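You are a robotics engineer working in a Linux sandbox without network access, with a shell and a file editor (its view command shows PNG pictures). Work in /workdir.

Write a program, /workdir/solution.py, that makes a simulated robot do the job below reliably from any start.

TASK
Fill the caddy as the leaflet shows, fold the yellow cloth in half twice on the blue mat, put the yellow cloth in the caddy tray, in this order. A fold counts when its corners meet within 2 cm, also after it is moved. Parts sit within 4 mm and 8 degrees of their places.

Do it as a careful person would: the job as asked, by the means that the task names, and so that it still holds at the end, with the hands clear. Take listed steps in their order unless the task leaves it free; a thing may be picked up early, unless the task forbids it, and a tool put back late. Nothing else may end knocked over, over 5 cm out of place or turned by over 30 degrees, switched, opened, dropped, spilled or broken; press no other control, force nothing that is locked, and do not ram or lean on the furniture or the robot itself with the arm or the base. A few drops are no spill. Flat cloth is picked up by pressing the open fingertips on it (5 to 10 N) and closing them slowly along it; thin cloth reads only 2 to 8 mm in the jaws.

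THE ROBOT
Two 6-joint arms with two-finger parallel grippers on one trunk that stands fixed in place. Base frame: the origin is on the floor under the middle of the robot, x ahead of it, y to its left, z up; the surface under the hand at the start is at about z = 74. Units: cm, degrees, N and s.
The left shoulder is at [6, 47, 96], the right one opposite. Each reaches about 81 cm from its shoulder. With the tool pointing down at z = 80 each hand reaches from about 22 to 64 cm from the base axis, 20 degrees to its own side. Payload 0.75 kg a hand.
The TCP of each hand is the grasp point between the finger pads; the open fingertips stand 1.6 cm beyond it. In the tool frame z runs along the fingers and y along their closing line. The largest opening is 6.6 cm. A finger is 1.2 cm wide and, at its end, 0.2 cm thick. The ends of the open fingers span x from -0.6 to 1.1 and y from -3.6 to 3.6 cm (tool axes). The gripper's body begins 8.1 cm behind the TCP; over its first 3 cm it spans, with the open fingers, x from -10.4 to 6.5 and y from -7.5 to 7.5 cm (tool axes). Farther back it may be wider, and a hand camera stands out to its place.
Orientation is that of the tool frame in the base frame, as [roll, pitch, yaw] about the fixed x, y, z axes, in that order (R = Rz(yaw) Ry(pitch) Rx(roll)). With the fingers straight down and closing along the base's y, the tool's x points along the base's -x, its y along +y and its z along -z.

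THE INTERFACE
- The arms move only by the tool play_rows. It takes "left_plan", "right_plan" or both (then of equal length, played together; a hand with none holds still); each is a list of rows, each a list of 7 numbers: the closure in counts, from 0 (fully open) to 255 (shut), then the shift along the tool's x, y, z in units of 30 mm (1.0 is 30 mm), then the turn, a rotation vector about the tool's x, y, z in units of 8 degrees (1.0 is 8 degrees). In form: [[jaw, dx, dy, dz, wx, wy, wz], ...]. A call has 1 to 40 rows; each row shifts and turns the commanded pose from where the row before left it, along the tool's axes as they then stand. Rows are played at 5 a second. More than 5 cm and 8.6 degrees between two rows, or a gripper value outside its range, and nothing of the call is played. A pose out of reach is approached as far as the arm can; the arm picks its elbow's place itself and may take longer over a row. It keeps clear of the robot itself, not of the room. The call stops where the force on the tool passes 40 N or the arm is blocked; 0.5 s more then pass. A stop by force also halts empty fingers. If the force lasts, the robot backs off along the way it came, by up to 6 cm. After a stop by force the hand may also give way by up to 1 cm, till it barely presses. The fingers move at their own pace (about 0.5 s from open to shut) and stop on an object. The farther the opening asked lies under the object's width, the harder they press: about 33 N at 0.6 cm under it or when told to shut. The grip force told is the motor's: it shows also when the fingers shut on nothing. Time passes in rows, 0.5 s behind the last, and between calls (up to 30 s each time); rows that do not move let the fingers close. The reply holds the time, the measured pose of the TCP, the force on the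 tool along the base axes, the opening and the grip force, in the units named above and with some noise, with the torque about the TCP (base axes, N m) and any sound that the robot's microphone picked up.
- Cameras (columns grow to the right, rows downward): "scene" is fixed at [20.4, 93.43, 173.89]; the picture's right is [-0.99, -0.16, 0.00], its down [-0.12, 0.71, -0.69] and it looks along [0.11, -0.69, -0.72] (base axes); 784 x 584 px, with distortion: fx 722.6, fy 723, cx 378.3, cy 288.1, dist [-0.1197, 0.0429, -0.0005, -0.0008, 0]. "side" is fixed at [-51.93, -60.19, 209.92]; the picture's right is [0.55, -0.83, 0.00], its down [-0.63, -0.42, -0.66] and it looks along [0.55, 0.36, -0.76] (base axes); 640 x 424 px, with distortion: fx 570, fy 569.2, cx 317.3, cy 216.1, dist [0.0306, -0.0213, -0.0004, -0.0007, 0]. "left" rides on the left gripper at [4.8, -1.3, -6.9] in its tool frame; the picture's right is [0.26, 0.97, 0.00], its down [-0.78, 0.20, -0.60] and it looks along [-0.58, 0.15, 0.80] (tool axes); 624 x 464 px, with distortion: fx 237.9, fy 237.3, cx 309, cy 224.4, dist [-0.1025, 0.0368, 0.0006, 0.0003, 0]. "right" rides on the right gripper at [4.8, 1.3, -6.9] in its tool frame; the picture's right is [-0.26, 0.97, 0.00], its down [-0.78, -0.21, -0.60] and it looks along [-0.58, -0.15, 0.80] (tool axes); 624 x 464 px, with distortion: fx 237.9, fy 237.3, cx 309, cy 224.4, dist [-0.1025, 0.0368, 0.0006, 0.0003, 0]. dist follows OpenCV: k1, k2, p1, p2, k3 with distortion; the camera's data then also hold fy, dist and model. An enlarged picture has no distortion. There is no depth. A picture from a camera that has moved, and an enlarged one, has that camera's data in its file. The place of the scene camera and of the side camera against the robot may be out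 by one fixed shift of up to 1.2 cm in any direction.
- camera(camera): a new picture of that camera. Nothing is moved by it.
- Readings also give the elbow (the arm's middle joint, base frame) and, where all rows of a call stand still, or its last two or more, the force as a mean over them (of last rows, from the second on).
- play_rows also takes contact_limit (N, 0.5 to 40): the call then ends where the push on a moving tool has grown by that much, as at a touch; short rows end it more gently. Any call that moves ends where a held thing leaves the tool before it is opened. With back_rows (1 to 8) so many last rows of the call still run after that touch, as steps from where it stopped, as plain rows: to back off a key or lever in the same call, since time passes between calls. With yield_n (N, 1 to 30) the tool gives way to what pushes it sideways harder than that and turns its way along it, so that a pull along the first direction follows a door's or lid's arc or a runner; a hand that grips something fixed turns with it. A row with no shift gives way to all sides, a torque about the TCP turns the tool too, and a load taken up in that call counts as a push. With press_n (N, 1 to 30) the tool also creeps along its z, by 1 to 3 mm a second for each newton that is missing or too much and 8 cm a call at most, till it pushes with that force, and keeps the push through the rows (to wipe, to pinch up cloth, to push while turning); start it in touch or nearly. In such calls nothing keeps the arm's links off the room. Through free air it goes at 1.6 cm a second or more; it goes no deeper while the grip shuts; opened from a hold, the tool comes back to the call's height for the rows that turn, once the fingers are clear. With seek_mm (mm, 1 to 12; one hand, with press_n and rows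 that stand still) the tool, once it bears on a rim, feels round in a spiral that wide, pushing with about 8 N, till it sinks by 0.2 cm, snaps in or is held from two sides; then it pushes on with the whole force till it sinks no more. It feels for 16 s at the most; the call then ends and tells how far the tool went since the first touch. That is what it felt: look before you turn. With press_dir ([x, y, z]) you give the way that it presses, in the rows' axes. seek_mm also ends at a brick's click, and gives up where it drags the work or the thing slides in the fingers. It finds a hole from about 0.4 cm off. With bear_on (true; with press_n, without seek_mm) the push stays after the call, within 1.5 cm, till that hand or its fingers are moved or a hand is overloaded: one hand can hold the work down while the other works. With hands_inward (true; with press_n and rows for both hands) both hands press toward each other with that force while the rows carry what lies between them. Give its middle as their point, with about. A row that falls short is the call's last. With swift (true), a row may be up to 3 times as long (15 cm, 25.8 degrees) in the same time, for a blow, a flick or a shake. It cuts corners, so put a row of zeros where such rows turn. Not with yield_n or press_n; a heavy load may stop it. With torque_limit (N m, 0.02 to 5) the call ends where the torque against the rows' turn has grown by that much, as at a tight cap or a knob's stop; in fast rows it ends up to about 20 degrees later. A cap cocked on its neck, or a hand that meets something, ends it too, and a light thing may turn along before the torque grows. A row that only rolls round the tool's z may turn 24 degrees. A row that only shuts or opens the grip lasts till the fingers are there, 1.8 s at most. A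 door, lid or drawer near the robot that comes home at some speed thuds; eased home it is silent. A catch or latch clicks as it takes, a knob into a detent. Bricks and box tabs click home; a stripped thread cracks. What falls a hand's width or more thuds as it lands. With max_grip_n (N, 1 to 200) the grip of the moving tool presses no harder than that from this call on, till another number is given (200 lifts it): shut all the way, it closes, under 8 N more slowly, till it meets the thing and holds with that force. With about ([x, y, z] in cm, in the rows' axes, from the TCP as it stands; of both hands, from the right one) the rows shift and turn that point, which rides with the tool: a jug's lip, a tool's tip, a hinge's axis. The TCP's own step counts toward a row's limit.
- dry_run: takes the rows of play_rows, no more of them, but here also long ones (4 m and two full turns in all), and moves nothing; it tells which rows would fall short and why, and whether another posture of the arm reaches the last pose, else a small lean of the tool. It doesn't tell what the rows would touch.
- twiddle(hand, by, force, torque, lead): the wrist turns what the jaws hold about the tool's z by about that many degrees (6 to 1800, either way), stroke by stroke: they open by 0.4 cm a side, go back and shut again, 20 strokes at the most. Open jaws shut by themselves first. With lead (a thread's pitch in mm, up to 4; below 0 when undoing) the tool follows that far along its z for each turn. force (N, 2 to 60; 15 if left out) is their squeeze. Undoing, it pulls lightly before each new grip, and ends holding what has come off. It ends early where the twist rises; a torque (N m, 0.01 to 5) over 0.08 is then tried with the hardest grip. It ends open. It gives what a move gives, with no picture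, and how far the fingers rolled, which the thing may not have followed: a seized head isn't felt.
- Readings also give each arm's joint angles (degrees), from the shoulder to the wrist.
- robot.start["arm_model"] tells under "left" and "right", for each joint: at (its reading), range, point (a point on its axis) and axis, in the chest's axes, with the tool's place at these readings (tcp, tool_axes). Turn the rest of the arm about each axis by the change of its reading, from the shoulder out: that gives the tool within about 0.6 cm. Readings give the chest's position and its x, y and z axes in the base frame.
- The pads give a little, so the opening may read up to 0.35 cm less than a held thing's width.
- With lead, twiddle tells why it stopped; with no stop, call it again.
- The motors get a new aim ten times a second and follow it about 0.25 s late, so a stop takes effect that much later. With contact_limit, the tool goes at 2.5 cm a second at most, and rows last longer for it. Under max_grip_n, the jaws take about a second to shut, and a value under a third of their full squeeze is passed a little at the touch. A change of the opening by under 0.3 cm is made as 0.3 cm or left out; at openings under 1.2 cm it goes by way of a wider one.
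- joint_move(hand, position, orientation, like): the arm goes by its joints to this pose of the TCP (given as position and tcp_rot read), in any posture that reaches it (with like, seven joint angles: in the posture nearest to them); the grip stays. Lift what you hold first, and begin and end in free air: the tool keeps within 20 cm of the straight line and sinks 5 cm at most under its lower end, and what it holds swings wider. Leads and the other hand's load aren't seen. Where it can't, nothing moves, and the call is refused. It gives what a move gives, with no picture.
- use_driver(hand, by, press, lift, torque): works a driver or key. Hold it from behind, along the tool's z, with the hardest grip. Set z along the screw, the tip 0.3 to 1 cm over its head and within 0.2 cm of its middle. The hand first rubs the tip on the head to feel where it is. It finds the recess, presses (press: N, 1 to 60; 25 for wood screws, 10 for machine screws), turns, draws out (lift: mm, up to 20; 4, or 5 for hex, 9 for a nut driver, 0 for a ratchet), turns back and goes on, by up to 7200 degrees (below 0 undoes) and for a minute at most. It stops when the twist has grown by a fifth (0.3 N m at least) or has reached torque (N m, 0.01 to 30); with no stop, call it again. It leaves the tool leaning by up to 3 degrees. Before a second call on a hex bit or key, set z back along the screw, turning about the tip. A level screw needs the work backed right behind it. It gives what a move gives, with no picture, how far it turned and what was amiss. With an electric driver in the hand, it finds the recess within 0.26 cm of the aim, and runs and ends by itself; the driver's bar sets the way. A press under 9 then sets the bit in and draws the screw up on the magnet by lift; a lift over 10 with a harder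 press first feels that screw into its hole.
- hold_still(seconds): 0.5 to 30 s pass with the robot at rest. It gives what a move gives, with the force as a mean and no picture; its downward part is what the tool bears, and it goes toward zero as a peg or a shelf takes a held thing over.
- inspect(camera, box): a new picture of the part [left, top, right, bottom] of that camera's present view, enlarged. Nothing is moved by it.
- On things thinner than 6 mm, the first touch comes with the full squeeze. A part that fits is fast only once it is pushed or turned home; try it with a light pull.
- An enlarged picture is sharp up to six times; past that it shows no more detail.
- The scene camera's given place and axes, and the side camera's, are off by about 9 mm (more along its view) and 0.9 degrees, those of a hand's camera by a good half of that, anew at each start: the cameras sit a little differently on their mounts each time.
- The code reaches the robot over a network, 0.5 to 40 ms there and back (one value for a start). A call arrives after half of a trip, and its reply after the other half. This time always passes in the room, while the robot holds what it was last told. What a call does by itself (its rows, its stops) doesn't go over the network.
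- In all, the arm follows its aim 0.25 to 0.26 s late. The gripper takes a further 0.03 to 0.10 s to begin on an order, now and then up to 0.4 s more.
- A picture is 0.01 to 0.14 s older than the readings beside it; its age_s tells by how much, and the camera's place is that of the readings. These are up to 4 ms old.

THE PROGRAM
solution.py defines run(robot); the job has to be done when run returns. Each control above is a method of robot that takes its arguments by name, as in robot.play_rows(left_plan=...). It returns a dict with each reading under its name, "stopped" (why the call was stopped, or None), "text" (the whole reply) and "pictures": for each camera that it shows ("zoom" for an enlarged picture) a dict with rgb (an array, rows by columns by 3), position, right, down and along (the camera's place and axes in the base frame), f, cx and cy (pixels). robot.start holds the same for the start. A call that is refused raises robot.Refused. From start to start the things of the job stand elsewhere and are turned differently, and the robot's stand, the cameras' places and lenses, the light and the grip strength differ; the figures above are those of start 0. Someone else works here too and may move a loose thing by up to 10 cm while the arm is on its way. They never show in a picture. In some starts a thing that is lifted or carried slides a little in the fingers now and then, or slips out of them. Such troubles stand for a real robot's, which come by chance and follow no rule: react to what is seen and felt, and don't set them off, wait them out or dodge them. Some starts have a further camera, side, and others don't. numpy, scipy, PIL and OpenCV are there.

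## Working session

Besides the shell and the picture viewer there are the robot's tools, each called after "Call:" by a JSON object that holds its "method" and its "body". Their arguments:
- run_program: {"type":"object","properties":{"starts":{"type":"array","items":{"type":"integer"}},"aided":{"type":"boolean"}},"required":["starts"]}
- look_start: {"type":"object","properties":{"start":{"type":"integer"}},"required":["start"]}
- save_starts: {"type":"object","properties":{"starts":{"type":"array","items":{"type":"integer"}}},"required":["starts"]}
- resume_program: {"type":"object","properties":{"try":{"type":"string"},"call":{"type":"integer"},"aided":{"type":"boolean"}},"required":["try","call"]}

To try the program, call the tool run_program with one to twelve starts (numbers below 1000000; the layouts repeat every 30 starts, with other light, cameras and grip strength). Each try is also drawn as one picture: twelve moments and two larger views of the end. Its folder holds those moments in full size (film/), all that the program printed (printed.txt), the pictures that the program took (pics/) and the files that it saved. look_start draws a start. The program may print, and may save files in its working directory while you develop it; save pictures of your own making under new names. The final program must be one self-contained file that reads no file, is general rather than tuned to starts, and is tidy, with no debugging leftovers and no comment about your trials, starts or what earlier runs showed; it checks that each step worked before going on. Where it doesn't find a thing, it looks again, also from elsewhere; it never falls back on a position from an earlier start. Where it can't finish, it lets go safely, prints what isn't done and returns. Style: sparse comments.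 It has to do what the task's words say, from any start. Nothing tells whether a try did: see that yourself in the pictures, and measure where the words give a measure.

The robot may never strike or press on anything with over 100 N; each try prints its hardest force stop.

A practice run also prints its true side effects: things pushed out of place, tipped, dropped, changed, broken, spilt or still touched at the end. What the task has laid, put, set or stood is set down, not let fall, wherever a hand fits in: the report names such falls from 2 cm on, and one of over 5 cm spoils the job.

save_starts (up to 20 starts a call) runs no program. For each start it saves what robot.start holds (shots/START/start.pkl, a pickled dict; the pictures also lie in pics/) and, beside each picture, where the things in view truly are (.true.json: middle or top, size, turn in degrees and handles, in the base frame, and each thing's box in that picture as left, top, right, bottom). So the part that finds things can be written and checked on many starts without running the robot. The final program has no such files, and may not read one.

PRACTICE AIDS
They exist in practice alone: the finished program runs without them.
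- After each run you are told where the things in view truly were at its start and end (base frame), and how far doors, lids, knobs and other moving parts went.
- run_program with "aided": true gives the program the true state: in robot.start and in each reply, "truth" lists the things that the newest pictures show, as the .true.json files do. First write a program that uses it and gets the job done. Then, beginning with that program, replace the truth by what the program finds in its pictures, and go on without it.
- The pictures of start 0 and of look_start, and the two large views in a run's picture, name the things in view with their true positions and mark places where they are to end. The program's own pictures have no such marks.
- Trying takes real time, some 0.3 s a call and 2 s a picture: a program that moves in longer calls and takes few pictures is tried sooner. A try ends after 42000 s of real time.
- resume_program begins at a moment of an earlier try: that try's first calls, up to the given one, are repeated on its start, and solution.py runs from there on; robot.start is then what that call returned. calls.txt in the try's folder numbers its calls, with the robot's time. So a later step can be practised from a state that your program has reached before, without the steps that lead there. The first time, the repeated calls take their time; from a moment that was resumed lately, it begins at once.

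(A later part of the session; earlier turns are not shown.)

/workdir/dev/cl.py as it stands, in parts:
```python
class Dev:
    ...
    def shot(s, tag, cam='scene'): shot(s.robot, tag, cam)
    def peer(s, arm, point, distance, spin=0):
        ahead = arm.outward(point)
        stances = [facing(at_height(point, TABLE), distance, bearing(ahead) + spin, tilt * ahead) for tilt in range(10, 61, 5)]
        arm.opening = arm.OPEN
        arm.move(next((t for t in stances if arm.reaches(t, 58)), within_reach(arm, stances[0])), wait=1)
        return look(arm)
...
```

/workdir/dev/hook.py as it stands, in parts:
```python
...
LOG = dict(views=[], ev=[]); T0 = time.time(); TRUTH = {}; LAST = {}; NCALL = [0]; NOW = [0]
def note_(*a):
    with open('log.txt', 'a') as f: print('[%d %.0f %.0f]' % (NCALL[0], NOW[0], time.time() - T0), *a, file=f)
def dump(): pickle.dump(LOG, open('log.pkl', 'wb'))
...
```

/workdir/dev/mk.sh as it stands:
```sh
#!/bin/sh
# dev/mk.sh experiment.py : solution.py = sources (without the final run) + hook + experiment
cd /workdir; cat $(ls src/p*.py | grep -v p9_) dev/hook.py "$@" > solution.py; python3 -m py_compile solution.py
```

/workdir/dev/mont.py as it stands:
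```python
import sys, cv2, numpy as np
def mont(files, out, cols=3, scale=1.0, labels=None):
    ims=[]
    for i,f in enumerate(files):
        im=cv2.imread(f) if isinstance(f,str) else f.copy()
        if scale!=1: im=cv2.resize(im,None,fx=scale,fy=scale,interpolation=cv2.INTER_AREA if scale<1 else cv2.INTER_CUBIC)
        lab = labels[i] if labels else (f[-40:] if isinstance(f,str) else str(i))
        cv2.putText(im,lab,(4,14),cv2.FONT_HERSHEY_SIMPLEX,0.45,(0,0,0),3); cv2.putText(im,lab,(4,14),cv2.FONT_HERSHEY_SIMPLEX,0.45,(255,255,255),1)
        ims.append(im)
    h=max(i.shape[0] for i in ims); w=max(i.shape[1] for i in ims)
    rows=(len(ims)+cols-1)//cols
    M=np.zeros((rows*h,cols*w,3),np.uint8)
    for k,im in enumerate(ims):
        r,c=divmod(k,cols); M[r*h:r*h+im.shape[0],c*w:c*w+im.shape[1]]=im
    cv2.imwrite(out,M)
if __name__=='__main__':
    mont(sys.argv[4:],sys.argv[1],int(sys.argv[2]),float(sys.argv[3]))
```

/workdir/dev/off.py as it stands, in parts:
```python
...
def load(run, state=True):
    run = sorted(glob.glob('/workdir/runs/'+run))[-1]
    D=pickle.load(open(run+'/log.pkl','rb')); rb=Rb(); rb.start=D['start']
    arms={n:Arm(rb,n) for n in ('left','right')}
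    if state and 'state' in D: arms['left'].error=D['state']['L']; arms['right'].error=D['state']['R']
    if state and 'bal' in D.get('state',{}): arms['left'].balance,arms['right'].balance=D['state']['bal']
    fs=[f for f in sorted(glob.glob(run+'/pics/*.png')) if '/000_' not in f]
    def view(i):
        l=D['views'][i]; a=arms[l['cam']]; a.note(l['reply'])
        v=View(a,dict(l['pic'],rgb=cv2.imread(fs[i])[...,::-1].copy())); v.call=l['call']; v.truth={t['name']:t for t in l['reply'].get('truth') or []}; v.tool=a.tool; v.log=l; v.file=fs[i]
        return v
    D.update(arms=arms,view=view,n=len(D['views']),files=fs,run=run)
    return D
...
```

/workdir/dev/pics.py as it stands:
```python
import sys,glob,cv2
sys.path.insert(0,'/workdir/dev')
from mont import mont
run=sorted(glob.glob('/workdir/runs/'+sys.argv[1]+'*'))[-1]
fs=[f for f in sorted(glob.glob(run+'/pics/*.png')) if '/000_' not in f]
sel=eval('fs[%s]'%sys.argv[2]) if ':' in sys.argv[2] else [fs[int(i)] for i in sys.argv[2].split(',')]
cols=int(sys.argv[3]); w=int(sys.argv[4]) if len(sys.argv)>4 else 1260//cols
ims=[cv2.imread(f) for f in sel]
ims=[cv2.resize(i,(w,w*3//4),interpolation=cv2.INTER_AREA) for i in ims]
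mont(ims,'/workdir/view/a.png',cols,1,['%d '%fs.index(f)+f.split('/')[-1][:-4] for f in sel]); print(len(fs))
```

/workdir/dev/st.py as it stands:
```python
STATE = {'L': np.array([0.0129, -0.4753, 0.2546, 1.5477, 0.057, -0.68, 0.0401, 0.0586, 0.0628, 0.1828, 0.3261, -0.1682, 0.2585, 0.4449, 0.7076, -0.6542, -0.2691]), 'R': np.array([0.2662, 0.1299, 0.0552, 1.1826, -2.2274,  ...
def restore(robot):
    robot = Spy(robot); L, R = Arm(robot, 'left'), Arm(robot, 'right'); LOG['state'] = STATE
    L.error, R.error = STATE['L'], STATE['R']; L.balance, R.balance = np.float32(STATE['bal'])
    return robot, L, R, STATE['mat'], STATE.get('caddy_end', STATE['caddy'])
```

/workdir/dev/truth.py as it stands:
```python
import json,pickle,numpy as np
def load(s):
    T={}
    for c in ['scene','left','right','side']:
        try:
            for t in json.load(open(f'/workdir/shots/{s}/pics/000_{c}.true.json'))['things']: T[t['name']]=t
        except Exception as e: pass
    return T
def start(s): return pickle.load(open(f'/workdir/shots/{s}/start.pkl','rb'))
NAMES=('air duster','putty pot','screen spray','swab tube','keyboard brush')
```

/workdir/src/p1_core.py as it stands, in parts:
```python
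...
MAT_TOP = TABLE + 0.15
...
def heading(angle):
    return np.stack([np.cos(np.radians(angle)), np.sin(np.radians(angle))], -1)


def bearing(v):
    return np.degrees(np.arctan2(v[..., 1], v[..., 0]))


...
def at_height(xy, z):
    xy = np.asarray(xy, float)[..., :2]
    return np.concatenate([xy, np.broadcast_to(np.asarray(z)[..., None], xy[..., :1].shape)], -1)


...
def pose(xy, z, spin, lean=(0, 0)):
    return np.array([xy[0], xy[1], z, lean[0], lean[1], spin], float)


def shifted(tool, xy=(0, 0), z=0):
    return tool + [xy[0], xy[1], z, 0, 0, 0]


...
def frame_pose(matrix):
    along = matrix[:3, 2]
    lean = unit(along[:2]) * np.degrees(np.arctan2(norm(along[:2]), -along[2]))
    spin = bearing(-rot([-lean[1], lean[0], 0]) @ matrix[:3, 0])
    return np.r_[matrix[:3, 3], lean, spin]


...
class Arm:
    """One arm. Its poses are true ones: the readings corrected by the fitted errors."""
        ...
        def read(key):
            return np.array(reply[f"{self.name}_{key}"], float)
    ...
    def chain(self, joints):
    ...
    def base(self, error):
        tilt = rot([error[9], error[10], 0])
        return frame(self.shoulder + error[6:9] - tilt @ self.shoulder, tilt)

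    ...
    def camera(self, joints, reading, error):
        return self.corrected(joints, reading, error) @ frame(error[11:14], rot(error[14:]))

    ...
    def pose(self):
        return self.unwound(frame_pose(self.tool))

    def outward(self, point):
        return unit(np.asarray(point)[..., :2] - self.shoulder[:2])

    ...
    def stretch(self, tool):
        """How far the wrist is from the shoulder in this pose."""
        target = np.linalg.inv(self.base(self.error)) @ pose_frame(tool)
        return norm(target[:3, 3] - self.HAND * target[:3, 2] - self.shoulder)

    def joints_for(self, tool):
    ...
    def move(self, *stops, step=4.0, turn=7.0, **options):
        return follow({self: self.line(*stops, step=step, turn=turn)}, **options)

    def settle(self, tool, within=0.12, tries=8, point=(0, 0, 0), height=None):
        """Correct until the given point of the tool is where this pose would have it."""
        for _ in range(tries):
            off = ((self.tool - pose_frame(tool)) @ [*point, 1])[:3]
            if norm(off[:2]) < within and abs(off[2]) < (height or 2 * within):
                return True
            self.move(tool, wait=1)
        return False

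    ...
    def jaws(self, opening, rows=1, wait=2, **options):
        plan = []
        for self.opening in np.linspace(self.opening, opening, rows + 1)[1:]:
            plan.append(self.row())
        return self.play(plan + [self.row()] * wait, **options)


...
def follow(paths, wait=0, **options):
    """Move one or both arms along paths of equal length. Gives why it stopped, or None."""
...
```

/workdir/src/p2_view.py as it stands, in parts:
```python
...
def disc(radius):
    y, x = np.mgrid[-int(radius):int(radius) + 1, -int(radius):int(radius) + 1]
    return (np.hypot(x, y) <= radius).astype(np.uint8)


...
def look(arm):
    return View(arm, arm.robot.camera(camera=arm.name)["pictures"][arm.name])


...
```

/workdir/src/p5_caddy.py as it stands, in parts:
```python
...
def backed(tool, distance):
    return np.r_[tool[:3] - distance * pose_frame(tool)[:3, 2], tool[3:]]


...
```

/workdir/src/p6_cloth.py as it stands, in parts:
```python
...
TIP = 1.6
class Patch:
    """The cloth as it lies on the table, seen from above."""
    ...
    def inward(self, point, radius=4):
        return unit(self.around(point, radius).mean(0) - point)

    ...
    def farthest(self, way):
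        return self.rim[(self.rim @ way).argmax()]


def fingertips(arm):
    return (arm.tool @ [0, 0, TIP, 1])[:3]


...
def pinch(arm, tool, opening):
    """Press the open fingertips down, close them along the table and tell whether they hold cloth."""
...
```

```bash
cd /workdir && cut -c1-200 runs/025_start0/log.txt; python3 dev/pics.py 025 0:27 4
```

```text
[0 391 76] bench [31.86  3.31 -9.  ]
[2 395 91] SHOT over True [[50.4, -1.1, 77.1], [47.5, 5.2, 75.8], [46.7, 2.9, 75.7], [48.6, 0.9, 75.9]] 0.12 90.6 {}
[4 397 99] SHOT swept True [[47.1, 1.5, 74.7], [46.2, 6.6, 74.3], [45.1, 4.4, 74.3], [47.0, 2.1, 74.3]] 0.16 86.7 {}
[6 398 108] SHOT down True [[47.0, 2.0, 75.4], [46.6, 6.6, 74.3], [44.9, 3.7, 74.3], [47.1, 2.3, 74.3]] 0.21 81.9 {}
[12 406 122] SHOT released True [[47.2, 1.9, 75.5], [46.9, 6.5, 74.3], [44.9, 3.7, 74.3], [47.2, 2.4, 74.3]] 0.23 79.3 {}
[13 409 124] crease [40.26 15.65] 57.79056258391134
[19 416 129] pressed right [40.49 14.24 75.78 22.94 32.77 55.  ] [ -2.21 -14.02   7.18] [-4.3 -4.8  6.4]
[22 419 132] closed [ -2.38 -14.18   5.91] 0.0 25.3 lifted [ -2.41 -14.2    5.86] 0.0 26.0
[24 419 133] SHOT pinched True [[47.2, 1.9, 75.5], [46.9, 6.5, 74.3], [44.9, 3.7, 74.3], [47.2, 2.4, 74.3]] 0.23 79.3 {}
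[26 420 134] SHOT lifted True [[47.2, 1.9, 75.5], [46.9, 6.5, 74.3], [44.9, 3.7, 74.3], [47.2, 2.4, 74.3]] 0.23 79.3 {}
[29 420 135] SHOT over True [[47.2, 1.9, 75.5], [46.9, 6.5, 74.3], [44.9, 3.7, 74.3], [47.2, 2.4, 74.3]] 0.23 79.3 {}
[31 422 137] SHOT swept True [[47.2, 1.9, 75.5], [46.9, 6.5, 74.3], [44.9, 3.7, 74.3], [47.2, 2.4, 74.3]] 0.23 79.3 {}
[33 427 141] SHOT down True [[47.2, 1.9, 75.5], [46.9, 6.5, 74.3], [44.9, 3.7, 74.3], [47.2, 2.4, 74.3]] 0.23 79.3 {}
[39 432 148] SHOT released True [[47.2, 1.9, 75.5], [46.9, 6.5, 74.3], [44.9, 3.7, 74.3], [47.2, 2.4, 74.3]] 0.23 79.3 {}
19
```

View /workdir/view/a.png

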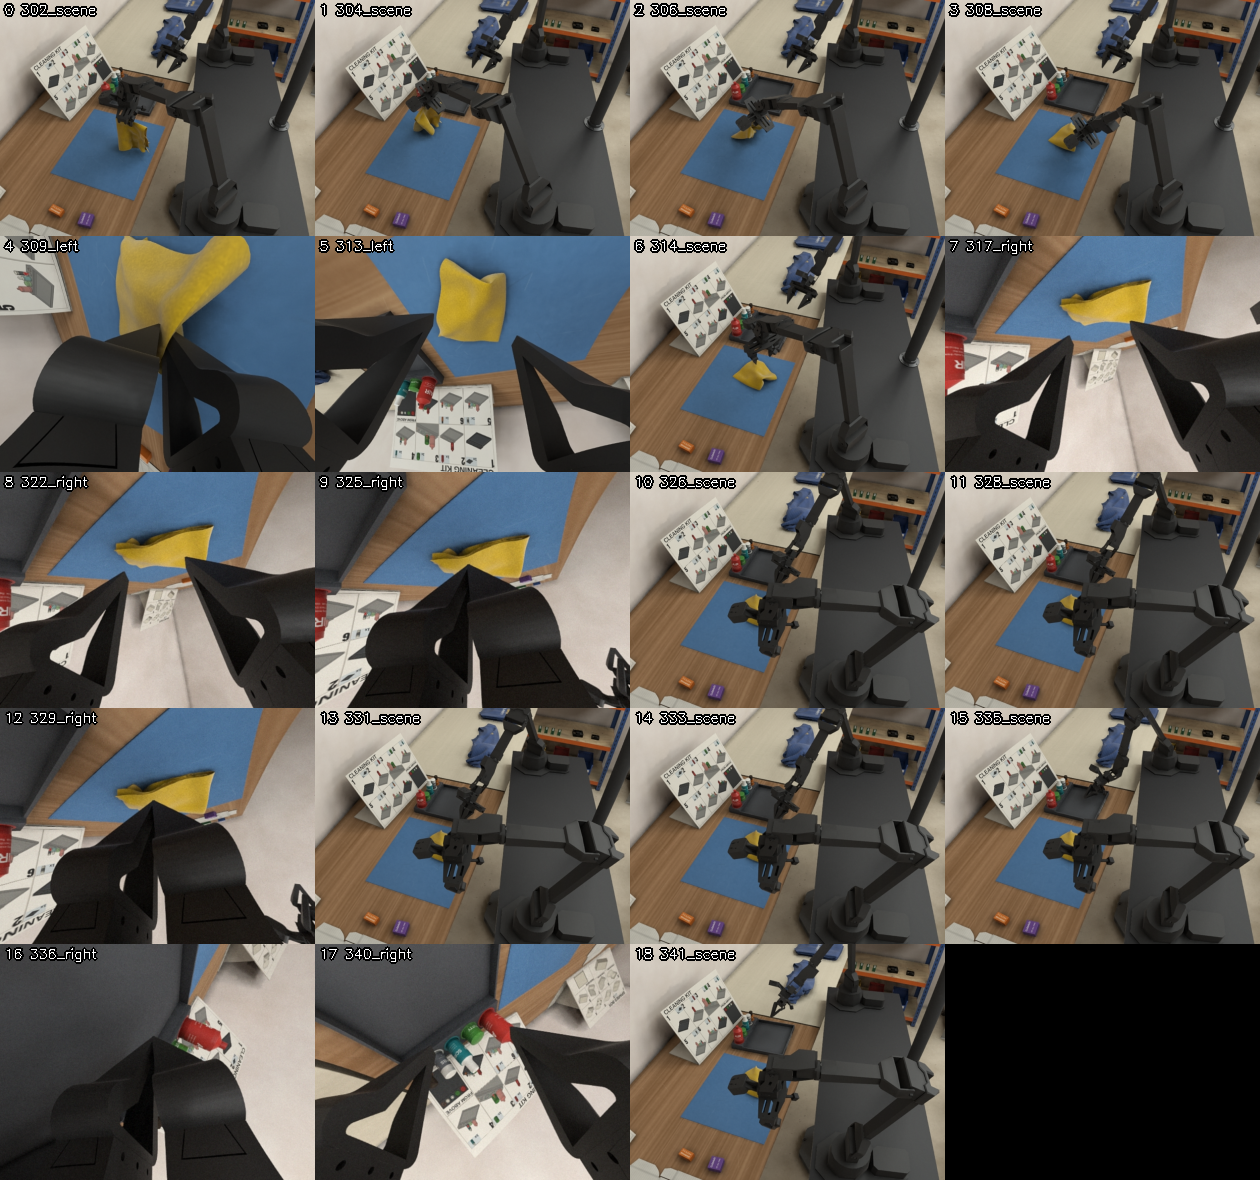

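```bash
cd /workdir && cat > /tmp/v.py <<'E'
exec(open('/workdir/dev/off.py').read())
D=load('025*')
for i in (0,3,7,8,12): r=D['views'][i]['reply']; print(i, r['right_joint angles'], r['left_joint angles'], r['left_finger_gap'], r['left_grasp_force'])
import pickle
st=pickle.load(open('shots/0/start.pkl','rb'))
m=st['arm_model']['right']; print([ (j['range']) for j in (m['joints'] if 'joints' in m else m.values()) if isinstance(j,dict)])
def crop(D,i,c,r):
    im=cv2.imread(D['files'][i]); return cv2.resize(im[c[1]-r:c[1]+r,c[0]-r:c[0]+r],(400,400),interpolation=cv2.INTER_CUBIC)
E=load('024*')
mont([crop(E,8,(335,335),70),crop(D,0,(325,335),70),crop(D,1,(280,300),70),crop(D,2,(280,315),70),crop(D,3,(300,335),70),crop(D,6,(310,340),70)],'/workdir/view/a.png',3,1,list('abcdef'))
E
python3 /tmp/v.py; sed -n 268,275p runs/025_start0/calls.txt | cut -c1-300
```

```text
0 [26.9, -0.1, 0.0, 149.0, 126.7, 38.9, -156.7] [41.4, 36.9, 0.0, 70.3, -2.3, 47.0, 97.5] 0.34 3.7
3 [26.9, -0.1, 0.0, 149.0, 126.7, 38.9, -156.7] [44.4, 24.2, 0.0, 118.2, -77.6, 5.7, 175.7] 0.34 3.4
7 [55.4, 33.3, 0.0, 100.9, 66.3, 2.2, -73.5] [-4.3, -23.6, 0.0, 113.4, 2.9, 89.3, -5.3] 6.57 0.1
8 [55.4, 34.8, 0.0, 100.7, 108.9, 2.3, -116.1] [-4.3, -23.6, 0.0, 113.4, 2.9, 89.3, -5.3] 6.57 0.1
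12 [55.4, 34.8, 0.0, 100.8, 105.5, 2.3, -112.8] [-4.3, -23.6, 0.0, 113.4, 2.9, 89.3, -5.3] 6.57 0.1
[]
268 406.2 s camera
269 406.2 s camera
270 409.4 s play_rows
271 411.8 s play_rows
272 411.8 s camera
273 412.6 s play_rows
274 413.4 s play_rows
275 414.3 s play_rows
```

View /workdir/view/a.png

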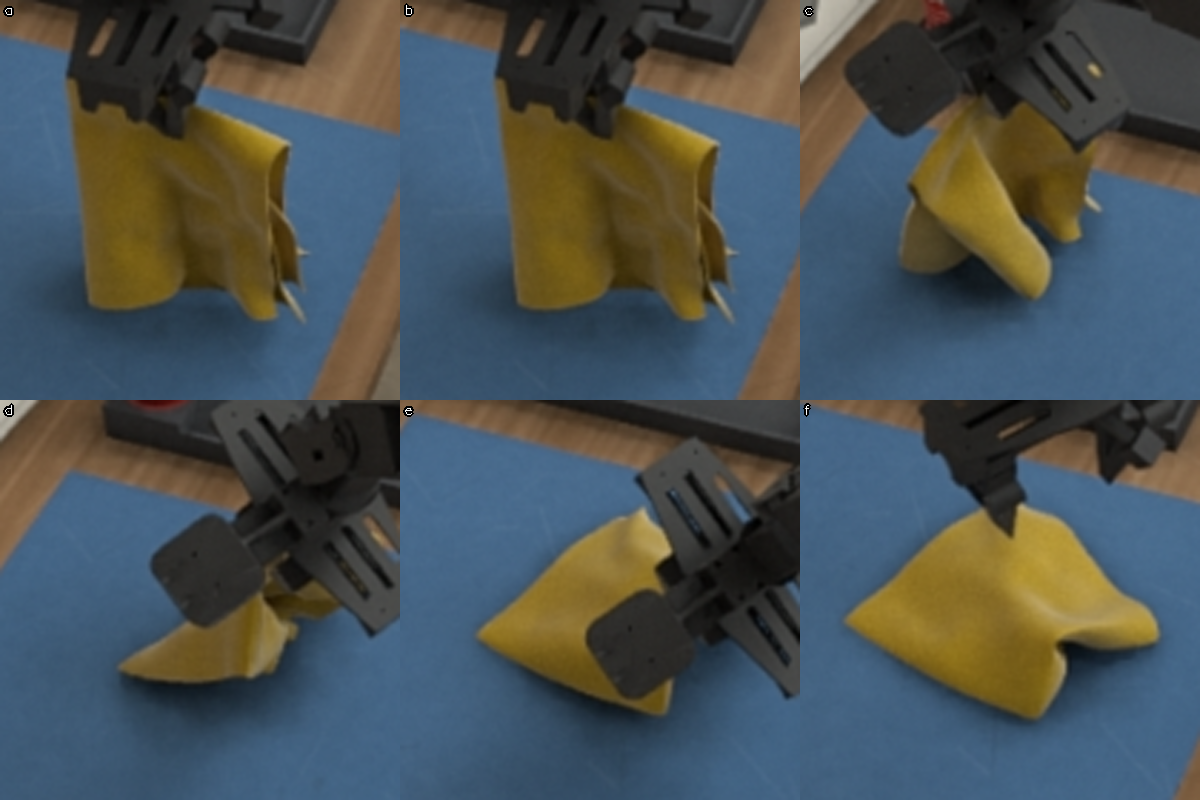

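```bash
cd /workdir
python3 - <<'E'
s=open('src/p1_core.py').read()
s=s.replace('''    def settle(self''','''    def swing(self, tool, wait=1):
        """Go to the pose by turning each joint evenly, so that the wrist never passes through straight."""
        start, end = self.joints_for(self.pose), self.joints_for(tool)
        joints = np.linspace(start, end, int(np.abs(end - start).max() / 8) + 2)[1:] + self.error[:6]
        return follow({self: [frame_pose(m) for m in self.base(self.error) @ self.chain(joints)]}, wait=wait)

    def settle(self''')
open('src/p1_core.py','w').write(s)
E
cat > dev/x6.py <<'E'
def rolled(point, yaw, m, roll): return backed(pose(point, point[2], yaw, -roll * m), TIP)
def lay(d, arm, end, yaw, m, z0):
    def stop(x, z, roll): return rolled(at_height(end + x * m, z0 + z), yaw, m, roll)
    arm.move(stop(-22, 24, 40), stop(-22, 20, 45), step=3, wait=2); d.shot('over'); note_(arm.joints, arm.gap)
    arm.move(stop(-15, 16, 35), step=1.5, wait=1); d.shot('swept')
    arm.move(stop(-7, 9, 30), stop(0, 1.0, 25), step=1.5, wait=1); d.shot('down'); note_(arm.joints)
    arm.jaws(1.6); arm.move(shifted(arm.pose, 2 * m, 3), shifted(arm.pose, 3 * m, 10), step=1.5)
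    v = d.peer(arm, end - 8 * m, 24); d.shot('released')
    return Patch([v], end)
def run(robot):
    d = Dev(*restore(robot)); L, R = d.L, d.R; L.opening = 0
    try:
        f = heading(-6.5)
        R.swing(pose((36, -22), 104, 0, 60 * f))
        L.move(shifted(L.pose, z=8), pose((47, 8), 112, -6.5), step=2, wait=2); d.shot('high')
        C = np.array(TRUTH['yellow cloth']['own_corners']); c = (C.max(0) + C.min(0)) / 2 + [.3, .45, 0]
        tool = pose(c, c[2], -6.5, 125 * f); tool = backed(tool, -0.8); note_(R.joints_for(tool), R.joints_for(backed(tool, 6)))
        R.swing(shifted(backed(tool, 6), (0, -14))); R.move(backed(tool, 6), wait=1); look(R)
        R.move(tool, step=1.5, wait=1); R.settle(tool, .2, 2); look(R)
        R.jaws(0, rows=5); look(R); d.shot('gathered'); note_(R.gap, R.grip)
        L.jaws(3); L.move(shifted(L.pose, z=6), pose((36, 32), 112, -30)); d.shot('let go')
        out = R.outward(np.array([34, 3])); yaw = bearing(out) - 90
        R.swing(pose((40, -2), 104, yaw), wait=3); d.shot('diamond'); look(R)
        P = lay(d, R, np.array([33., 1]), yaw, -out, MAT_TOP)
        c = P.farthest(-out); inw = P.inward(c)
        tool = backed(pose(c + 4.8 * inw, MAT_TOP + .4, bearing(inw) - 90), TIP); note_(c, inw, R.stretch(tool))
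    except Trouble as e: print(e)
    finally: dump(); print('t', NOW[0], round(time.time() - T0))
E
cat > dev/zs.py <<'E'
exec(open('/workdir/dev/off.py').read())
D=load(sys.argv[1]+'*'); ids=list(eval('range(D["n"])[%s]'%sys.argv[2])) if ':' in sys.argv[2] else [int(i) for i in sys.argv[2].split(',')]
cols=int(sys.argv[3]); w=1200//cols; ims=[]; tags=[]
for i in ids:
    l=D['views'][i]; im=cv2.imread(D['files'][i]); b=[t['box'] for t in l['reply'].get('truth') or [] if t['name']=='yellow cloth']
    b=b[0] if b else [0,0,im.shape[1],im.shape[0]]; r=max(b[2]-b[0],b[3]-b[1],90)*.6; k=w/2/r
    ims.append(cv2.warpAffine(im,np.array([[k,0,w/2-k*(b[0]+b[2])/2],[0,k,w/2-k*(b[1]+b[3])/2]]),(w,w),flags=cv2.INTER_CUBIC)); tags.append('%d %s'%(i,l.get('tag',l['cam'])))
mont(ims,'/workdir/view/a.png',cols,1,tags)
E
dev/mk.sh dev/st.py dev/cl.py dev/x6.py
```

```text
(no output)
```

Call:
{"method": "resume_program", "body": {"try": "024_start0", "call": 257, "aided": true}}

```text
start 0: the program ran to its end; ended at 430 s after 30 calls; force stops 4, the hardest at 40 N; side effects: none; picture: runs/026_start0/film.png
truly, at the start (base frame, cm): air duster middle [32.5, -5.3, 79.9], turned -26.0 degrees; putty pot middle [27.5, -19.3, 76.8], turned 145.0 degrees; screen spray middle [33.4, -12.1, 79.3], turned 169.0 degrees; swab tube middle [28.5, -10.8, 78.0], turned -97.0 degrees; keyboard brush middle [26.7, -27.7, 77.8], turned -112.0 degrees; yellow cloth middle [53.8, 16.8, 76.0], its own corners [[41.8, 19.5, 75.6], [45.9, 15.8, 74.3], [55.4, 5.0, 74.3], [58.7, 21.7, 77.6]], 29% lying open; blue mat top [50.5, 17.5, 74.2], turned -100.0 degrees; caddy tray top [46.5, -17.3, 74.4], turned -100.0 degrees; caddy middle [49.5, -17.8, 75.5], turned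 -100.0 degrees
truly, at the end (base frame, cm): air duster middle [60.3, -11.9, 80.3], turned -81.0 degrees; putty pot middle [59.4, -17.2, 77.2], turned 153.0 degrees; screen spray middle [58.6, -22.1, 79.7], turned -127.0 degrees; swab tube middle [57.8, -26.3, 78.4], turned -74.0 degrees; keyboard brush middle [57.2, -30.1, 78.2], turned -94.0 degrees; yellow cloth middle [42.0, 10.1, 76.2], its own corners [[34.5, 10.9, 74.5], [35.6, 16.8, 74.4], [34.6, 12.9, 74.4], [35.4, 12.0, 74.8]], 20% lying open; blue mat top [50.5, 17.5, 74.2], turned -100.0 degrees; caddy tray top [45.6, -18.2, 74.4], turned -100.0 degrees; caddy middle [48.5, -18.7, 75.5], turned -100.0 degrees; fan carton middle [50.7, 51.4, 75.2], turned -93.0 degrees
t 430.0 63
```

```bash
cd /workdir && cut -c1-200 runs/026_start0/log.txt; python3 dev/zs.py 026 : 5
```

```text
[0 391 0] bench [31.86  3.31 -9.  ]
[3 402 25] SHOT high True [[35.2, 9.4, 96.0], [36.2, 14.2, 96.4], [34.7, 14.3, 95.9], [35.1, 12.2, 95.7]] 0.09 110.4 {}
[3 402 25] [  76.69   87.24   14.12 -126.58   93.45   97.58] [  81.19   90.32   14.12 -125.56   98.81   97.61]
[13 410 43] SHOT gathered True [[35.2, 9.3, 96.0], [36.2, 14.3, 96.4], [34.8, 14.3, 95.9], [35.1, 12.0, 95.7]] 0.1 110.4 {}
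[13 410 43] 0.0 25.5
[16 414 49] SHOT let go True [[34.5, 10.9, 74.5], [35.6, 16.8, 74.4], [34.6, 12.9, 74.4], [35.4, 12.0, 74.8]] 0.2 81.1 {}
[18 421 54] SHOT diamond True [[34.5, 10.9, 74.5], [35.6, 16.8, 74.4], [34.6, 12.9, 74.4], [35.4, 12.0, 74.8]] 0.2 81.1 {}
[21 424 57] SHOT over True [[34.5, 10.9, 74.5], [35.6, 16.8, 74.4], [34.6, 12.9, 74.4], [35.4, 12.0, 74.8]] 0.2 81.1 {}
[21 424 57] [60.2 67.  10.4 -0.9 60.2 84. ] 0.0
[22 425 57] STOP play_rows stopped in row 3 (right hand): the force on the tool passed its limit at 40 N (the readings are from after the stop); the commanded pose is now the measured one
[23 425 58] SHOT swept True [[34.5, 10.9, 74.5], [35.6, 16.8, 74.4], [34.6, 12.9, 74.4], [35.4, 12.0, 74.8]] 0.2 81.1 {}
[24 426 59] STOP play_rows stopped in row 4 (right hand): the force on the tool passed its limit at 40 N (the readings are from after the stop); the commanded pose is now the measured one
[25 426 59] SHOT down True [[34.5, 10.9, 74.5], [35.6, 16.8, 74.4], [34.6, 12.9, 74.4], [35.4, 12.0, 74.8]] 0.2 81.1 {}
[25 426 59] [60.2 67.9  8.6 -0.7 70.8 83.8]
[27 429 61] STOP play_rows stopped in row 3 (right hand): the force on the tool passed its limit at 40 N (the readings are from after the stop); the commanded pose is now the measured one
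[28 430 62] STOP play_rows stopped in row 3 (right hand): the force on the tool passed its limit at 40 N (the readings are from after the stop); the commanded pose is now the measured one
[30 430 63] SHOT released True [[34.5, 10.9, 74.5], [35.6, 16.8, 74.4], [34.6, 12.9, 74.4], [35.4, 12.0, 74.8]] 0.2 81.1 {}
[30 430 63] [36.   3.8] [0.64 0.77] 63.80770434616336Traceback (most recent call last):
  File "/workdir/dev/zs.py", line 5, in <module>
    l=D['views'][i]; im=cv2.imread(D['files'][i]); b=[t['box'] for t in l['reply'].get('truth') or [] if t['name']=='yellow cloth']
                                                      ~^^^^^^^
KeyError: 'box'
```

View /workdir/view/a.png

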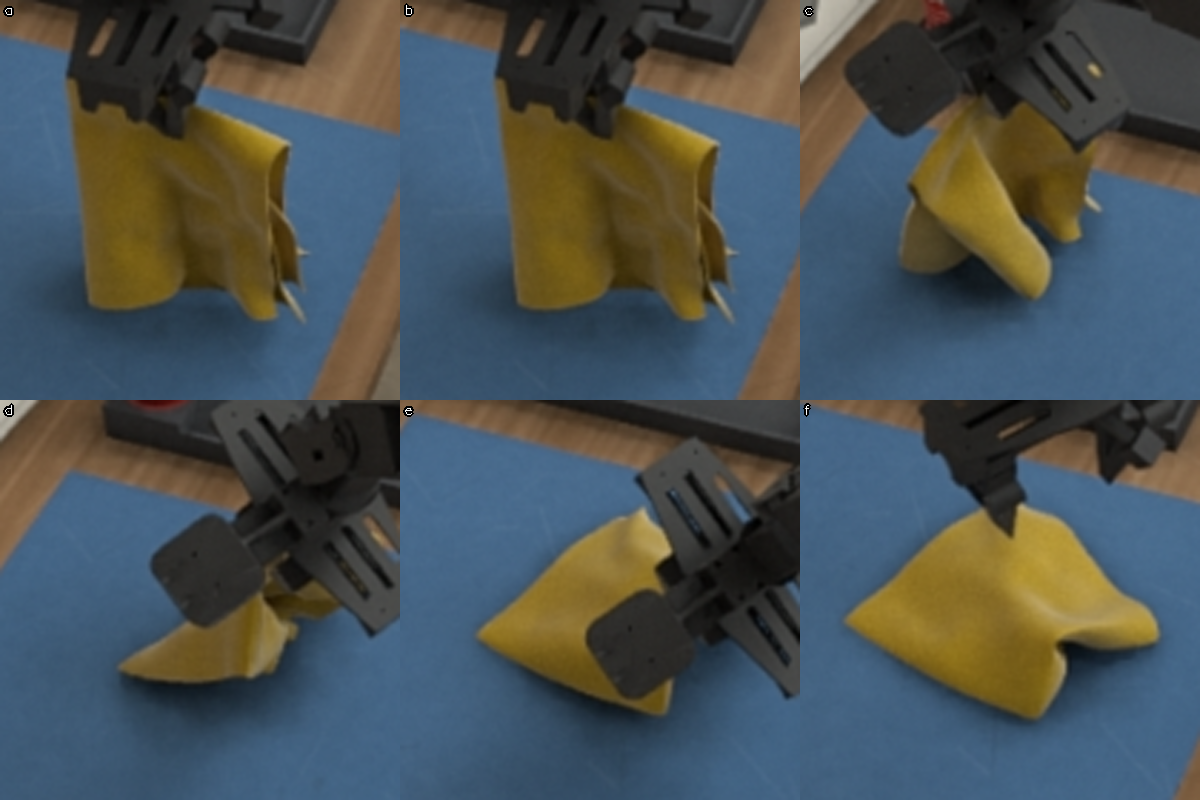

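```bash
cd /workdir && python3 - <<'E'
s=open('dev/zs.py').read()
a=s.index("    l=D["); b=s.index("    ims.append")
s=s[:a]+'''    l=D['views'][i]; im=cv2.imread(D['files'][i]); h=cv2.cvtColor(cv2.GaussianBlur(im,(0,0),1.5),cv2.COLOR_BGR2HSV)
    m=cv2.morphologyEx(cv2.inRange(h,(20,165,50),(30,255,255)),cv2.MORPH_OPEN,disc(2)); n,lab,st,_=cv2.connectedComponentsWithStats(cv2.dilate(m,disc(8)))
    x,y,bw,bh=st[1+st[1:,4].argmax(),:4] if n>1 else (0,0,im.shape[1],im.shape[0]); b=[x,y,x+bw,y+bh]; r=max(bw,bh,90)*.56; k=w/2/r
'''+s[b:]
open('dev/zs.py','w').write(s)
E
cat > /tmp/v.py <<'E'
exec(open('/workdir/dev/off.py').read())
D=load('026*')
for i in (0,1,3): r=D['views'][i]['reply']; print(i, r['right_position'], r['right_joint angles'], r['left_position'], r['left_joint angles'])
E
python3 /tmp/v.py; sed -n 256,261p runs/026_start0/calls.txt; python3 dev/pics.py 026 0,1,4 3
```

```text
0 [36.35, -22.9, 104.09] [64.0, -6.1, 0.0, 121.1, -68.4, 64.4, 91.8] [42.56, 11.32, 109.36] [43.9, 44.6, 0.0, 12.9, 1.2, 121.1, 36.3]
1 [34.09, -3.0, 95.95] [76.8, 55.3, 0.0, 82.2, -113.0, 109.6, 125.8] [42.53, 11.33, 109.36] [43.9, 43.9, 0.0, 14.2, 1.2, 120.5, 36.3]
3 [34.12, -2.9, 95.97] [76.8, 55.5, 0.0, 81.7, -113.2, 109.6, 125.6] [42.53, 11.33, 109.36] [43.9, 43.9, 0.0, 14.3, 1.2, 120.5, 36.3]
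256 391.0 s play_rows
257 391.0 s camera
258 398.6 s play_rows
259 402.1 s play_rows
260 402.2 s camera
261 405.1 s play_rows
14
```

View /workdir/view/a.png

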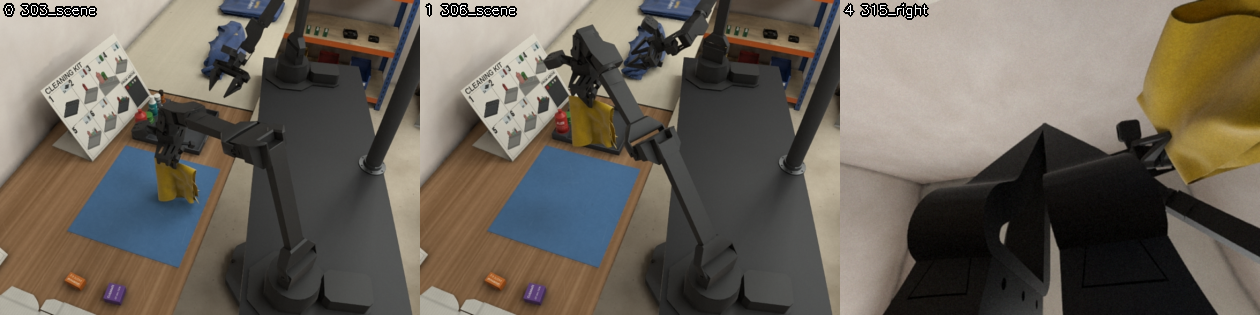

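```bash
cd /workdir && cat > dev/x6.py <<'E'
def rolled(point, yaw, m, roll): return backed(pose(point, point[2], yaw, -roll * m), TIP)
def run(robot):
    d = Dev(*restore(robot)); L, R = d.L, d.R; L.opening = 0
    try:
        yaw = -6.5; m = heading(yaw + 90); c = fingertips(L)[:2] + [3, 0]
        def stop(x, z, roll): return rolled(at_height(c + x * m, MAT_TOP + z), yaw, m, roll)
        L.move(stop(-14, 14, 0), stop(-14, 12.6, 0), step=2, wait=2); d.shot('over')
        L.move(stop(-8, 10.5, 0), step=1.2, wait=1); d.shot('swept')
        L.move(stop(-4, 7, 10), stop(1.5, 1.3, 42), step=1.5, wait=1); d.shot('down')
        L.jaws(1.6); L.move(shifted(L.pose, 4 * m, 3), shifted(L.pose, 5 * m, 10), step=1.5)
        P = Patch([d.peer(L, c, 24)], c); d.shot('released')
        c = P.farthest(-heading(yaw + 45)); inw = heading(yaw + 45)
        tool = backed(pose(c + 5.3 * inw, MAT_TOP + .4, yaw - 45), TIP)
        L.move(shifted(tool, z=8), shifted(tool, z=1.5), wait=1); pinch(L, tool, L.OPEN); d.shot('pinched')
        L.move(shifted(tool, 6 * inw, 16), step=2, wait=3); d.shot('diamond'); look(L)
        L.move(shifted(tool, 16 * inw, 13), shifted(tool, 11 * inw, 10), shifted(tool, z=.5), step=1.5, wait=1); d.shot('down')
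        L.jaws(4, 2); L.move(shifted(L.pose, z=8)); d.peer(L, c + 10 * inw, 24); d.shot('end')
    except Trouble as e: print(e)
    finally: dump(); print('t', NOW[0], round(time.time() - T0))
E
dev/mk.sh dev/st.py dev/cl.py dev/x6.py
```

```text
(no output)
```

Call:
{"method": "resume_program", "body": {"try": "024_start0", "call": 257, "aided": true}}

```text
start 0: the program ran to its end; ended at 431 s after 29 calls; force stops 0; side effects: none; picture: runs/027_start0/film.png
truly, at the start (base frame, cm): air duster middle [32.5, -5.3, 79.9], turned -26.0 degrees; putty pot middle [27.5, -19.3, 76.8], turned 145.0 degrees; screen spray middle [33.4, -12.1, 79.3], turned 169.0 degrees; swab tube middle [28.5, -10.8, 78.0], turned -97.0 degrees; keyboard brush middle [26.7, -27.7, 77.8], turned -112.0 degrees; yellow cloth middle [53.8, 16.8, 76.0], its own corners [[41.8, 19.5, 75.6], [45.9, 15.8, 74.3], [55.4, 5.0, 74.3], [58.7, 21.7, 77.6]], 29% lying open; blue mat top [50.5, 17.5, 74.2], turned -100.0 degrees; caddy tray top [46.5, -17.3, 74.4], turned -100.0 degrees; caddy middle [49.5, -17.8, 75.5], turned -100.0 degrees
truly, at the end (base frame, cm): air duster middle [60.3, -11.9, 80.3], turned -81.0 degrees; putty pot middle [59.4, -17.2, 77.2], turned 153.0 degrees; screen spray middle [58.6, -22.1, 79.7], turned -127.0 degrees; swab tube middle [57.8, -26.3, 78.4], turned -74.0 degrees; keyboard brush middle [57.2, -30.1, 78.2], turned -94.0 degrees; yellow cloth middle [42.7, 11.5, 74.9], its own corners [[37.2, 6.7, 74.8], [38.8, 11.2, 74.3], [34.5, 7.4, 74.4], [37.3, 6.9, 74.6]], 25% lying open; blue mat top [50.5, 17.5, 74.2], turned -100.0 degrees; caddy tray top [45.6, -18.2, 74.4], turned -100.0 degrees; caddy middle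 [48.5, -18.7, 75.5], turned -100.0 degrees; fan carton middle [50.7, 51.4, 75.2], turned -93.0 degrees; paste carton middle [62.6, 49.9, 75.1], turned -16.0 degrees; leaflet middle [77.9, -18.1, 87.3], turned -106.0 degrees
truly, parts that move: white spares box right front ear turns from 90 (shut) to 0 (open) degrees: -0 at the start, -0 to -0 on the way, -0 at the end; white spares box right side turns from 90 (shut) to 0 (open) degrees: 0 at the start, 0 to 0 on the way, 0 at the end; white spares box right back ear turns from 90 (shut) to 0 (open) degrees: 0 at the start, 0 to 0 on the way, 0 at the end
t 430.7 132
```

```bash
cd /workdir && cut -c1-200 runs/027_start0/log.txt; python3 dev/zs.py 027 1: 5
```

```text
[0 391 0] bench [31.86  3.31 -9.  ]
[2 394 8] SHOT over True [[35.5, 0.4, 76.2], [36.5, 5.7, 76.5], [35.0, 5.7, 76.0], [35.2, 3.2, 75.9]] 0.1 90.6 {}
[4 396 13] SHOT swept True [[34.9, 3.7, 74.4], [37.2, 9.0, 74.3], [35.5, 7.1, 74.3], [35.3, 4.7, 74.3]] 0.14 87.3 {}
[6 399 21] SHOT down True [[35.2, 6.9, 75.2], [38.9, 10.9, 74.3], [34.7, 7.7, 74.3], [35.4, 6.9, 74.5]] 0.24 77.9 {}
[11 405 31] SHOT released True [[35.2, 6.9, 75.2], [38.9, 10.8, 74.3], [34.7, 7.6, 74.3], [35.4, 6.9, 74.5]] 0.25 76.3 {}
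[14 409 41] pressed left [ 39.79  10.21  76.15   0.     0.   -51.5 ] [ 0.14 -0.32  0.04] [-8.2  9.6  9.7]
[17 418 98] closed [ 0.36 -0.56  0.17] 0.68 7.3 lifted [-0.13 -0.1   1.92] 0.4 33.1
[19 418 99] SHOT pinched True [[37.9, 8.3, 76.2], [38.6, 11.2, 74.3], [36.1, 8.7, 74.3], [37.8, 8.7, 75.1]] 0.21 79.2 {}
[21 421 108] SHOT diamond True [[42.8, 12.1, 90.0], [43.0, 15.3, 87.5], [41.5, 13.7, 86.7], [43.2, 12.7, 88.1]] 0.13 93.0 {}
[24 426 124] SHOT down True [[38.4, 8.1, 75.7], [39.1, 11.3, 74.3], [35.8, 10.1, 74.3], [38.2, 8.2, 74.5]] 0.22 78.2 {}
[29 431 132] SHOT end True [[37.2, 6.7, 74.8], [38.8, 11.2, 74.3], [34.5, 7.4, 74.4], [37.3, 6.9, 74.6]] 0.25 77.3 {}
```

View /workdir/view/a.png

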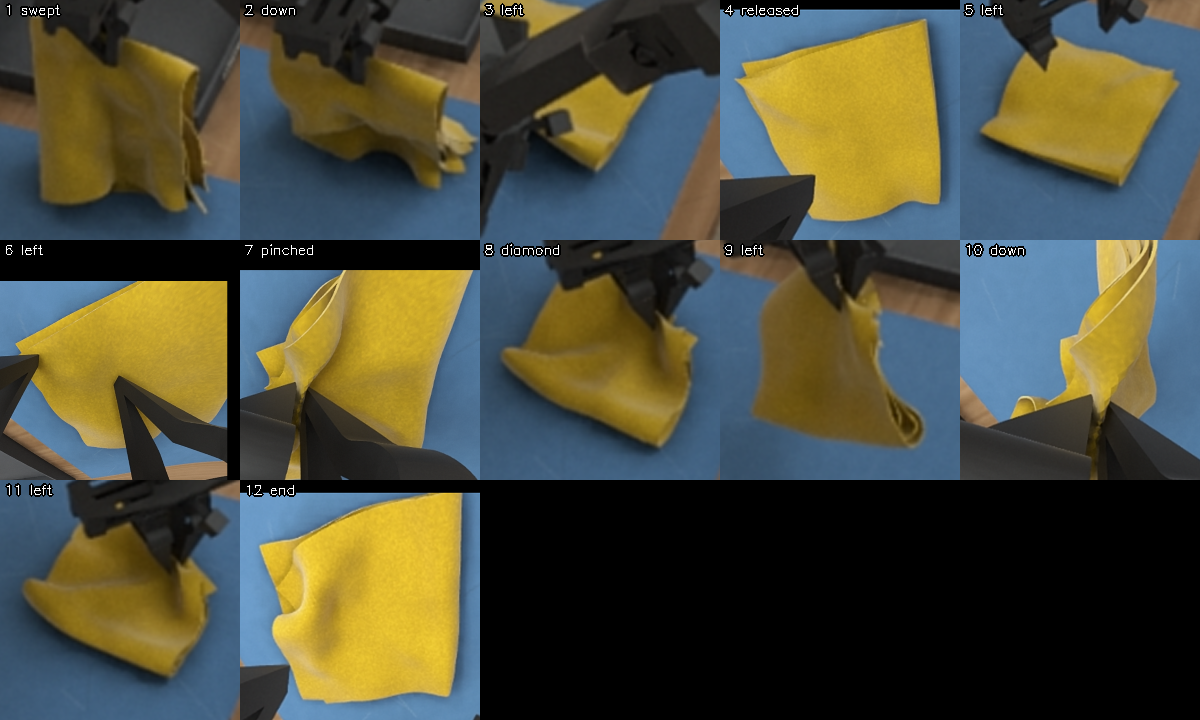

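```bash
cd /workdir
sed -i "s|if '/000_' not in f\]|if '/000_' not in f][-len(D['views']):]|" dev/off.py
cat > dev/x6.py <<'E'
def run(robot):
    d = Dev(*restore(robot)); L, R = d.L, d.R; L.opening = 0
    try:
        yaw = -6.5; f, e = heading(yaw), heading(yaw + 90); c = fingertips(L)[:2] + [5, 0]
        def rel(tag):
            d.robot.camera(camera='scene'); LOG['views'][-1]['tag'] = tag; C = np.array(TRUTH['yellow cloth']['own_corners'])[[1, 2, 3, 0]] - fingertips(L)
            note_(tag, 'f', C[:, :2] @ f, 'm', C[:, :2] @ m, 'z', C[:, 2])
        for tag, sign, tilt, slant, step in (('tilt', 1, 12, 0, 1.2), ('slant', 1, 0, 1, 1.2), ('both', 1, 12, .6, 1.2), ('fast', 1, 0, 0, 4.5), ('other', -1, 0, 0, 1.2), ('other both', -1, 12, .6, 1.2)):
            m = sign * e
            def stop(x, z, t): return backed(pose(c + x * (m + slant * f) / np.hypot(1, slant), MAT_TOP + z, yaw, -t * f), TIP)
            L.move(shifted(L.pose, z=MAT_TOP + 16.5 - L.pose[2]), stop(-13, 15, tilt), stop(-13, 12.6 + tilt / 8, tilt), step=2.5, wait=2); rel('hang')
            L.move(stop(-4, 10.3, tilt), stop(0, 7, tilt / 2), step=step, wait=1); rel(tag)
    except Trouble as e: print(e)
    finally: dump(); print('t', NOW[0], round(time.time() - T0))
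E
dev/mk.sh dev/st.py dev/cl.py dev/x6.py
```

```text
(no output)
```

Call:
{"method": "resume_program", "body": {"try": "024_start0", "call": 257, "aided": true}}

```text
start 0: the program ran to its end; ended at 429 s after 24 calls; force stops 0; side effects: screen cloth is still touched; picture: runs/028_start0/film.png
truly, at the start (base frame, cm): air duster middle [32.5, -5.3, 79.9], turned -26.0 degrees; putty pot middle [27.5, -19.3, 76.8], turned 145.0 degrees; screen spray middle [33.4, -12.1, 79.3], turned 169.0 degrees; swab tube middle [28.5, -10.8, 78.0], turned -97.0 degrees; keyboard brush middle [26.7, -27.7, 77.8], turned -112.0 degrees; yellow cloth middle [53.8, 16.8, 76.0], its own corners [[41.8, 19.5, 75.6], [45.9, 15.8, 74.3], [55.4, 5.0, 74.3], [58.7, 21.7, 77.6]], 29% lying open; blue mat top [50.5, 17.5, 74.2], turned -100.0 degrees; caddy tray top [46.5, -17.3, 74.4], turned -100.0 degrees; caddy middle [49.5, -17.8, 75.5], turned -100.0 degrees
truly, at the end (base frame, cm): air duster middle [60.3, -11.9, 80.3], turned -81.0 degrees; putty pot middle [59.4, -17.2, 77.2], turned 153.0 degrees; screen spray middle [58.6, -22.1, 79.7], turned -127.0 degrees; swab tube middle [57.8, -26.3, 78.4], turned -74.0 degrees; keyboard brush middle [57.2, -30.1, 78.2], turned -94.0 degrees; yellow cloth middle [44.6, 19.4, 77.6], its own corners [[35.4, 17.0, 74.6], [39.9, 23.7, 77.1], [35.8, 20.4, 76.8], [35.5, 19.2, 74.7]], 17% lying open; blue mat top [50.5, 17.5, 74.2], turned -100.0 degrees; caddy tray top [45.6, -18.2, 74.4], turned -100.0 degrees; caddy middle [48.5, -18.7, 75.5], turned -100.0 degrees; fan carton middle [50.7, 51.4, 75.2], turned -93.0 degrees; paste carton middle [62.6, 49.9, 75.1], turned -16.0 degrees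; white spares box right side middle [57.3, 59.1, 74.1], turned to 0.0 degrees (shut 90.0, open 0.0); leaflet middle [77.9, -18.1, 87.3], turned -106.0 degrees
truly, parts that move: white spares box right side turns from 90 (shut) to 0 (open) degrees: 0 at the start, 0 to 0 on the way, 0 at the end; white spares box right front ear turns from 90 (shut) to 0 (open) degrees: -0 at the start, -0 to -0 on the way, -0 at the end; white spares box right back ear turns from 90 (shut) to 0 (open) degrees: 0 at the start, 0 to 0 on the way, 0 at the end; white spares box right lid wing turns from 90 (shut) to 0 (open) degrees: 0 at the start, 0 to 0 on the way, 0 at the end
t 428.5 117
```

```bash
cd /workdir && cut -c1-200 runs/028_start0/log.txt; python3 dev/zs.py 028 : 6
```

```text
[0 391 1] bench [31.86  3.31 -9.  ]
[2 394 9] hang f [-7.32 -8.76 -8.82 -9.01] m [ 3.54  2.97 -0.05 -2.79] z [-10.59 -10.89 -11.09 -10.59]
[4 397 18] tilt f [-4.3  -6.69 -7.48 -9.8 ] m [-4.49 -3.86 -5.76 -8.34] z [-5.48 -6.28 -6.28 -5.88]
[6 400 27] hang f [-4.53 -7.2  -6.76 -7.48] m [ 2.9   1.58 -0.48 -2.98] z [-11.3 -11.8 -12.1 -11.8]
[8 404 42] slant f [ -8.63 -11.29 -10.8  -10.94] m [-2.03 -4.34 -6.   -6.52] z [-6.68 -6.78 -6.58 -6.38]
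[10 407 53] hang f [-4.43 -6.04 -7.76 -9.08] m [ 3.8   2.91  0.3  -1.36] z [-10.79 -11.59 -11.39 -10.59]
[12 410 63] both f [ -9.08 -11.27 -11.27 -11.11] m [-1.87 -3.83 -5.55 -6.13] z [-6.65 -6.65 -6.65 -6.25]
[14 413 72] hang f [-4.   -6.17 -7.29 -7.63] m [ 3.03  1.78 -0.77 -3.12] z [-11.85 -12.45 -12.25 -11.65]
[16 415 77] fast f [-6.18 -7.98 -7.66 -7.83] m [ -7.36  -9.28 -10.25 -10.57] z [-6.04 -6.04 -6.04 -5.64]
[18 418 86] hang f [-4.7  -6.16 -6.97 -7.31] m [-2.17 -1.8   0.81  3.16] z [-11.88 -12.38 -12.28 -11.68]
[20 422 95] other f [-6.77 -8.9  -8.34 -9.09] m [-7.54 -6.8  -6.36 -4.96] z [-6.  -6.6 -6.8 -6.5]
[22 425 106] hang f [-3.96 -5.82 -7.43 -8.37] m [-3.72 -3.21 -0.61  1.81] z [-11.38 -11.58 -11.48 -10.78]
[24 428 117] other both f [ -7.42 -11.12 -11.28 -11.13] m [-5.72 -1.98 -0.75  1.44] z [-4.17 -4.47 -6.57 -6.67]
```

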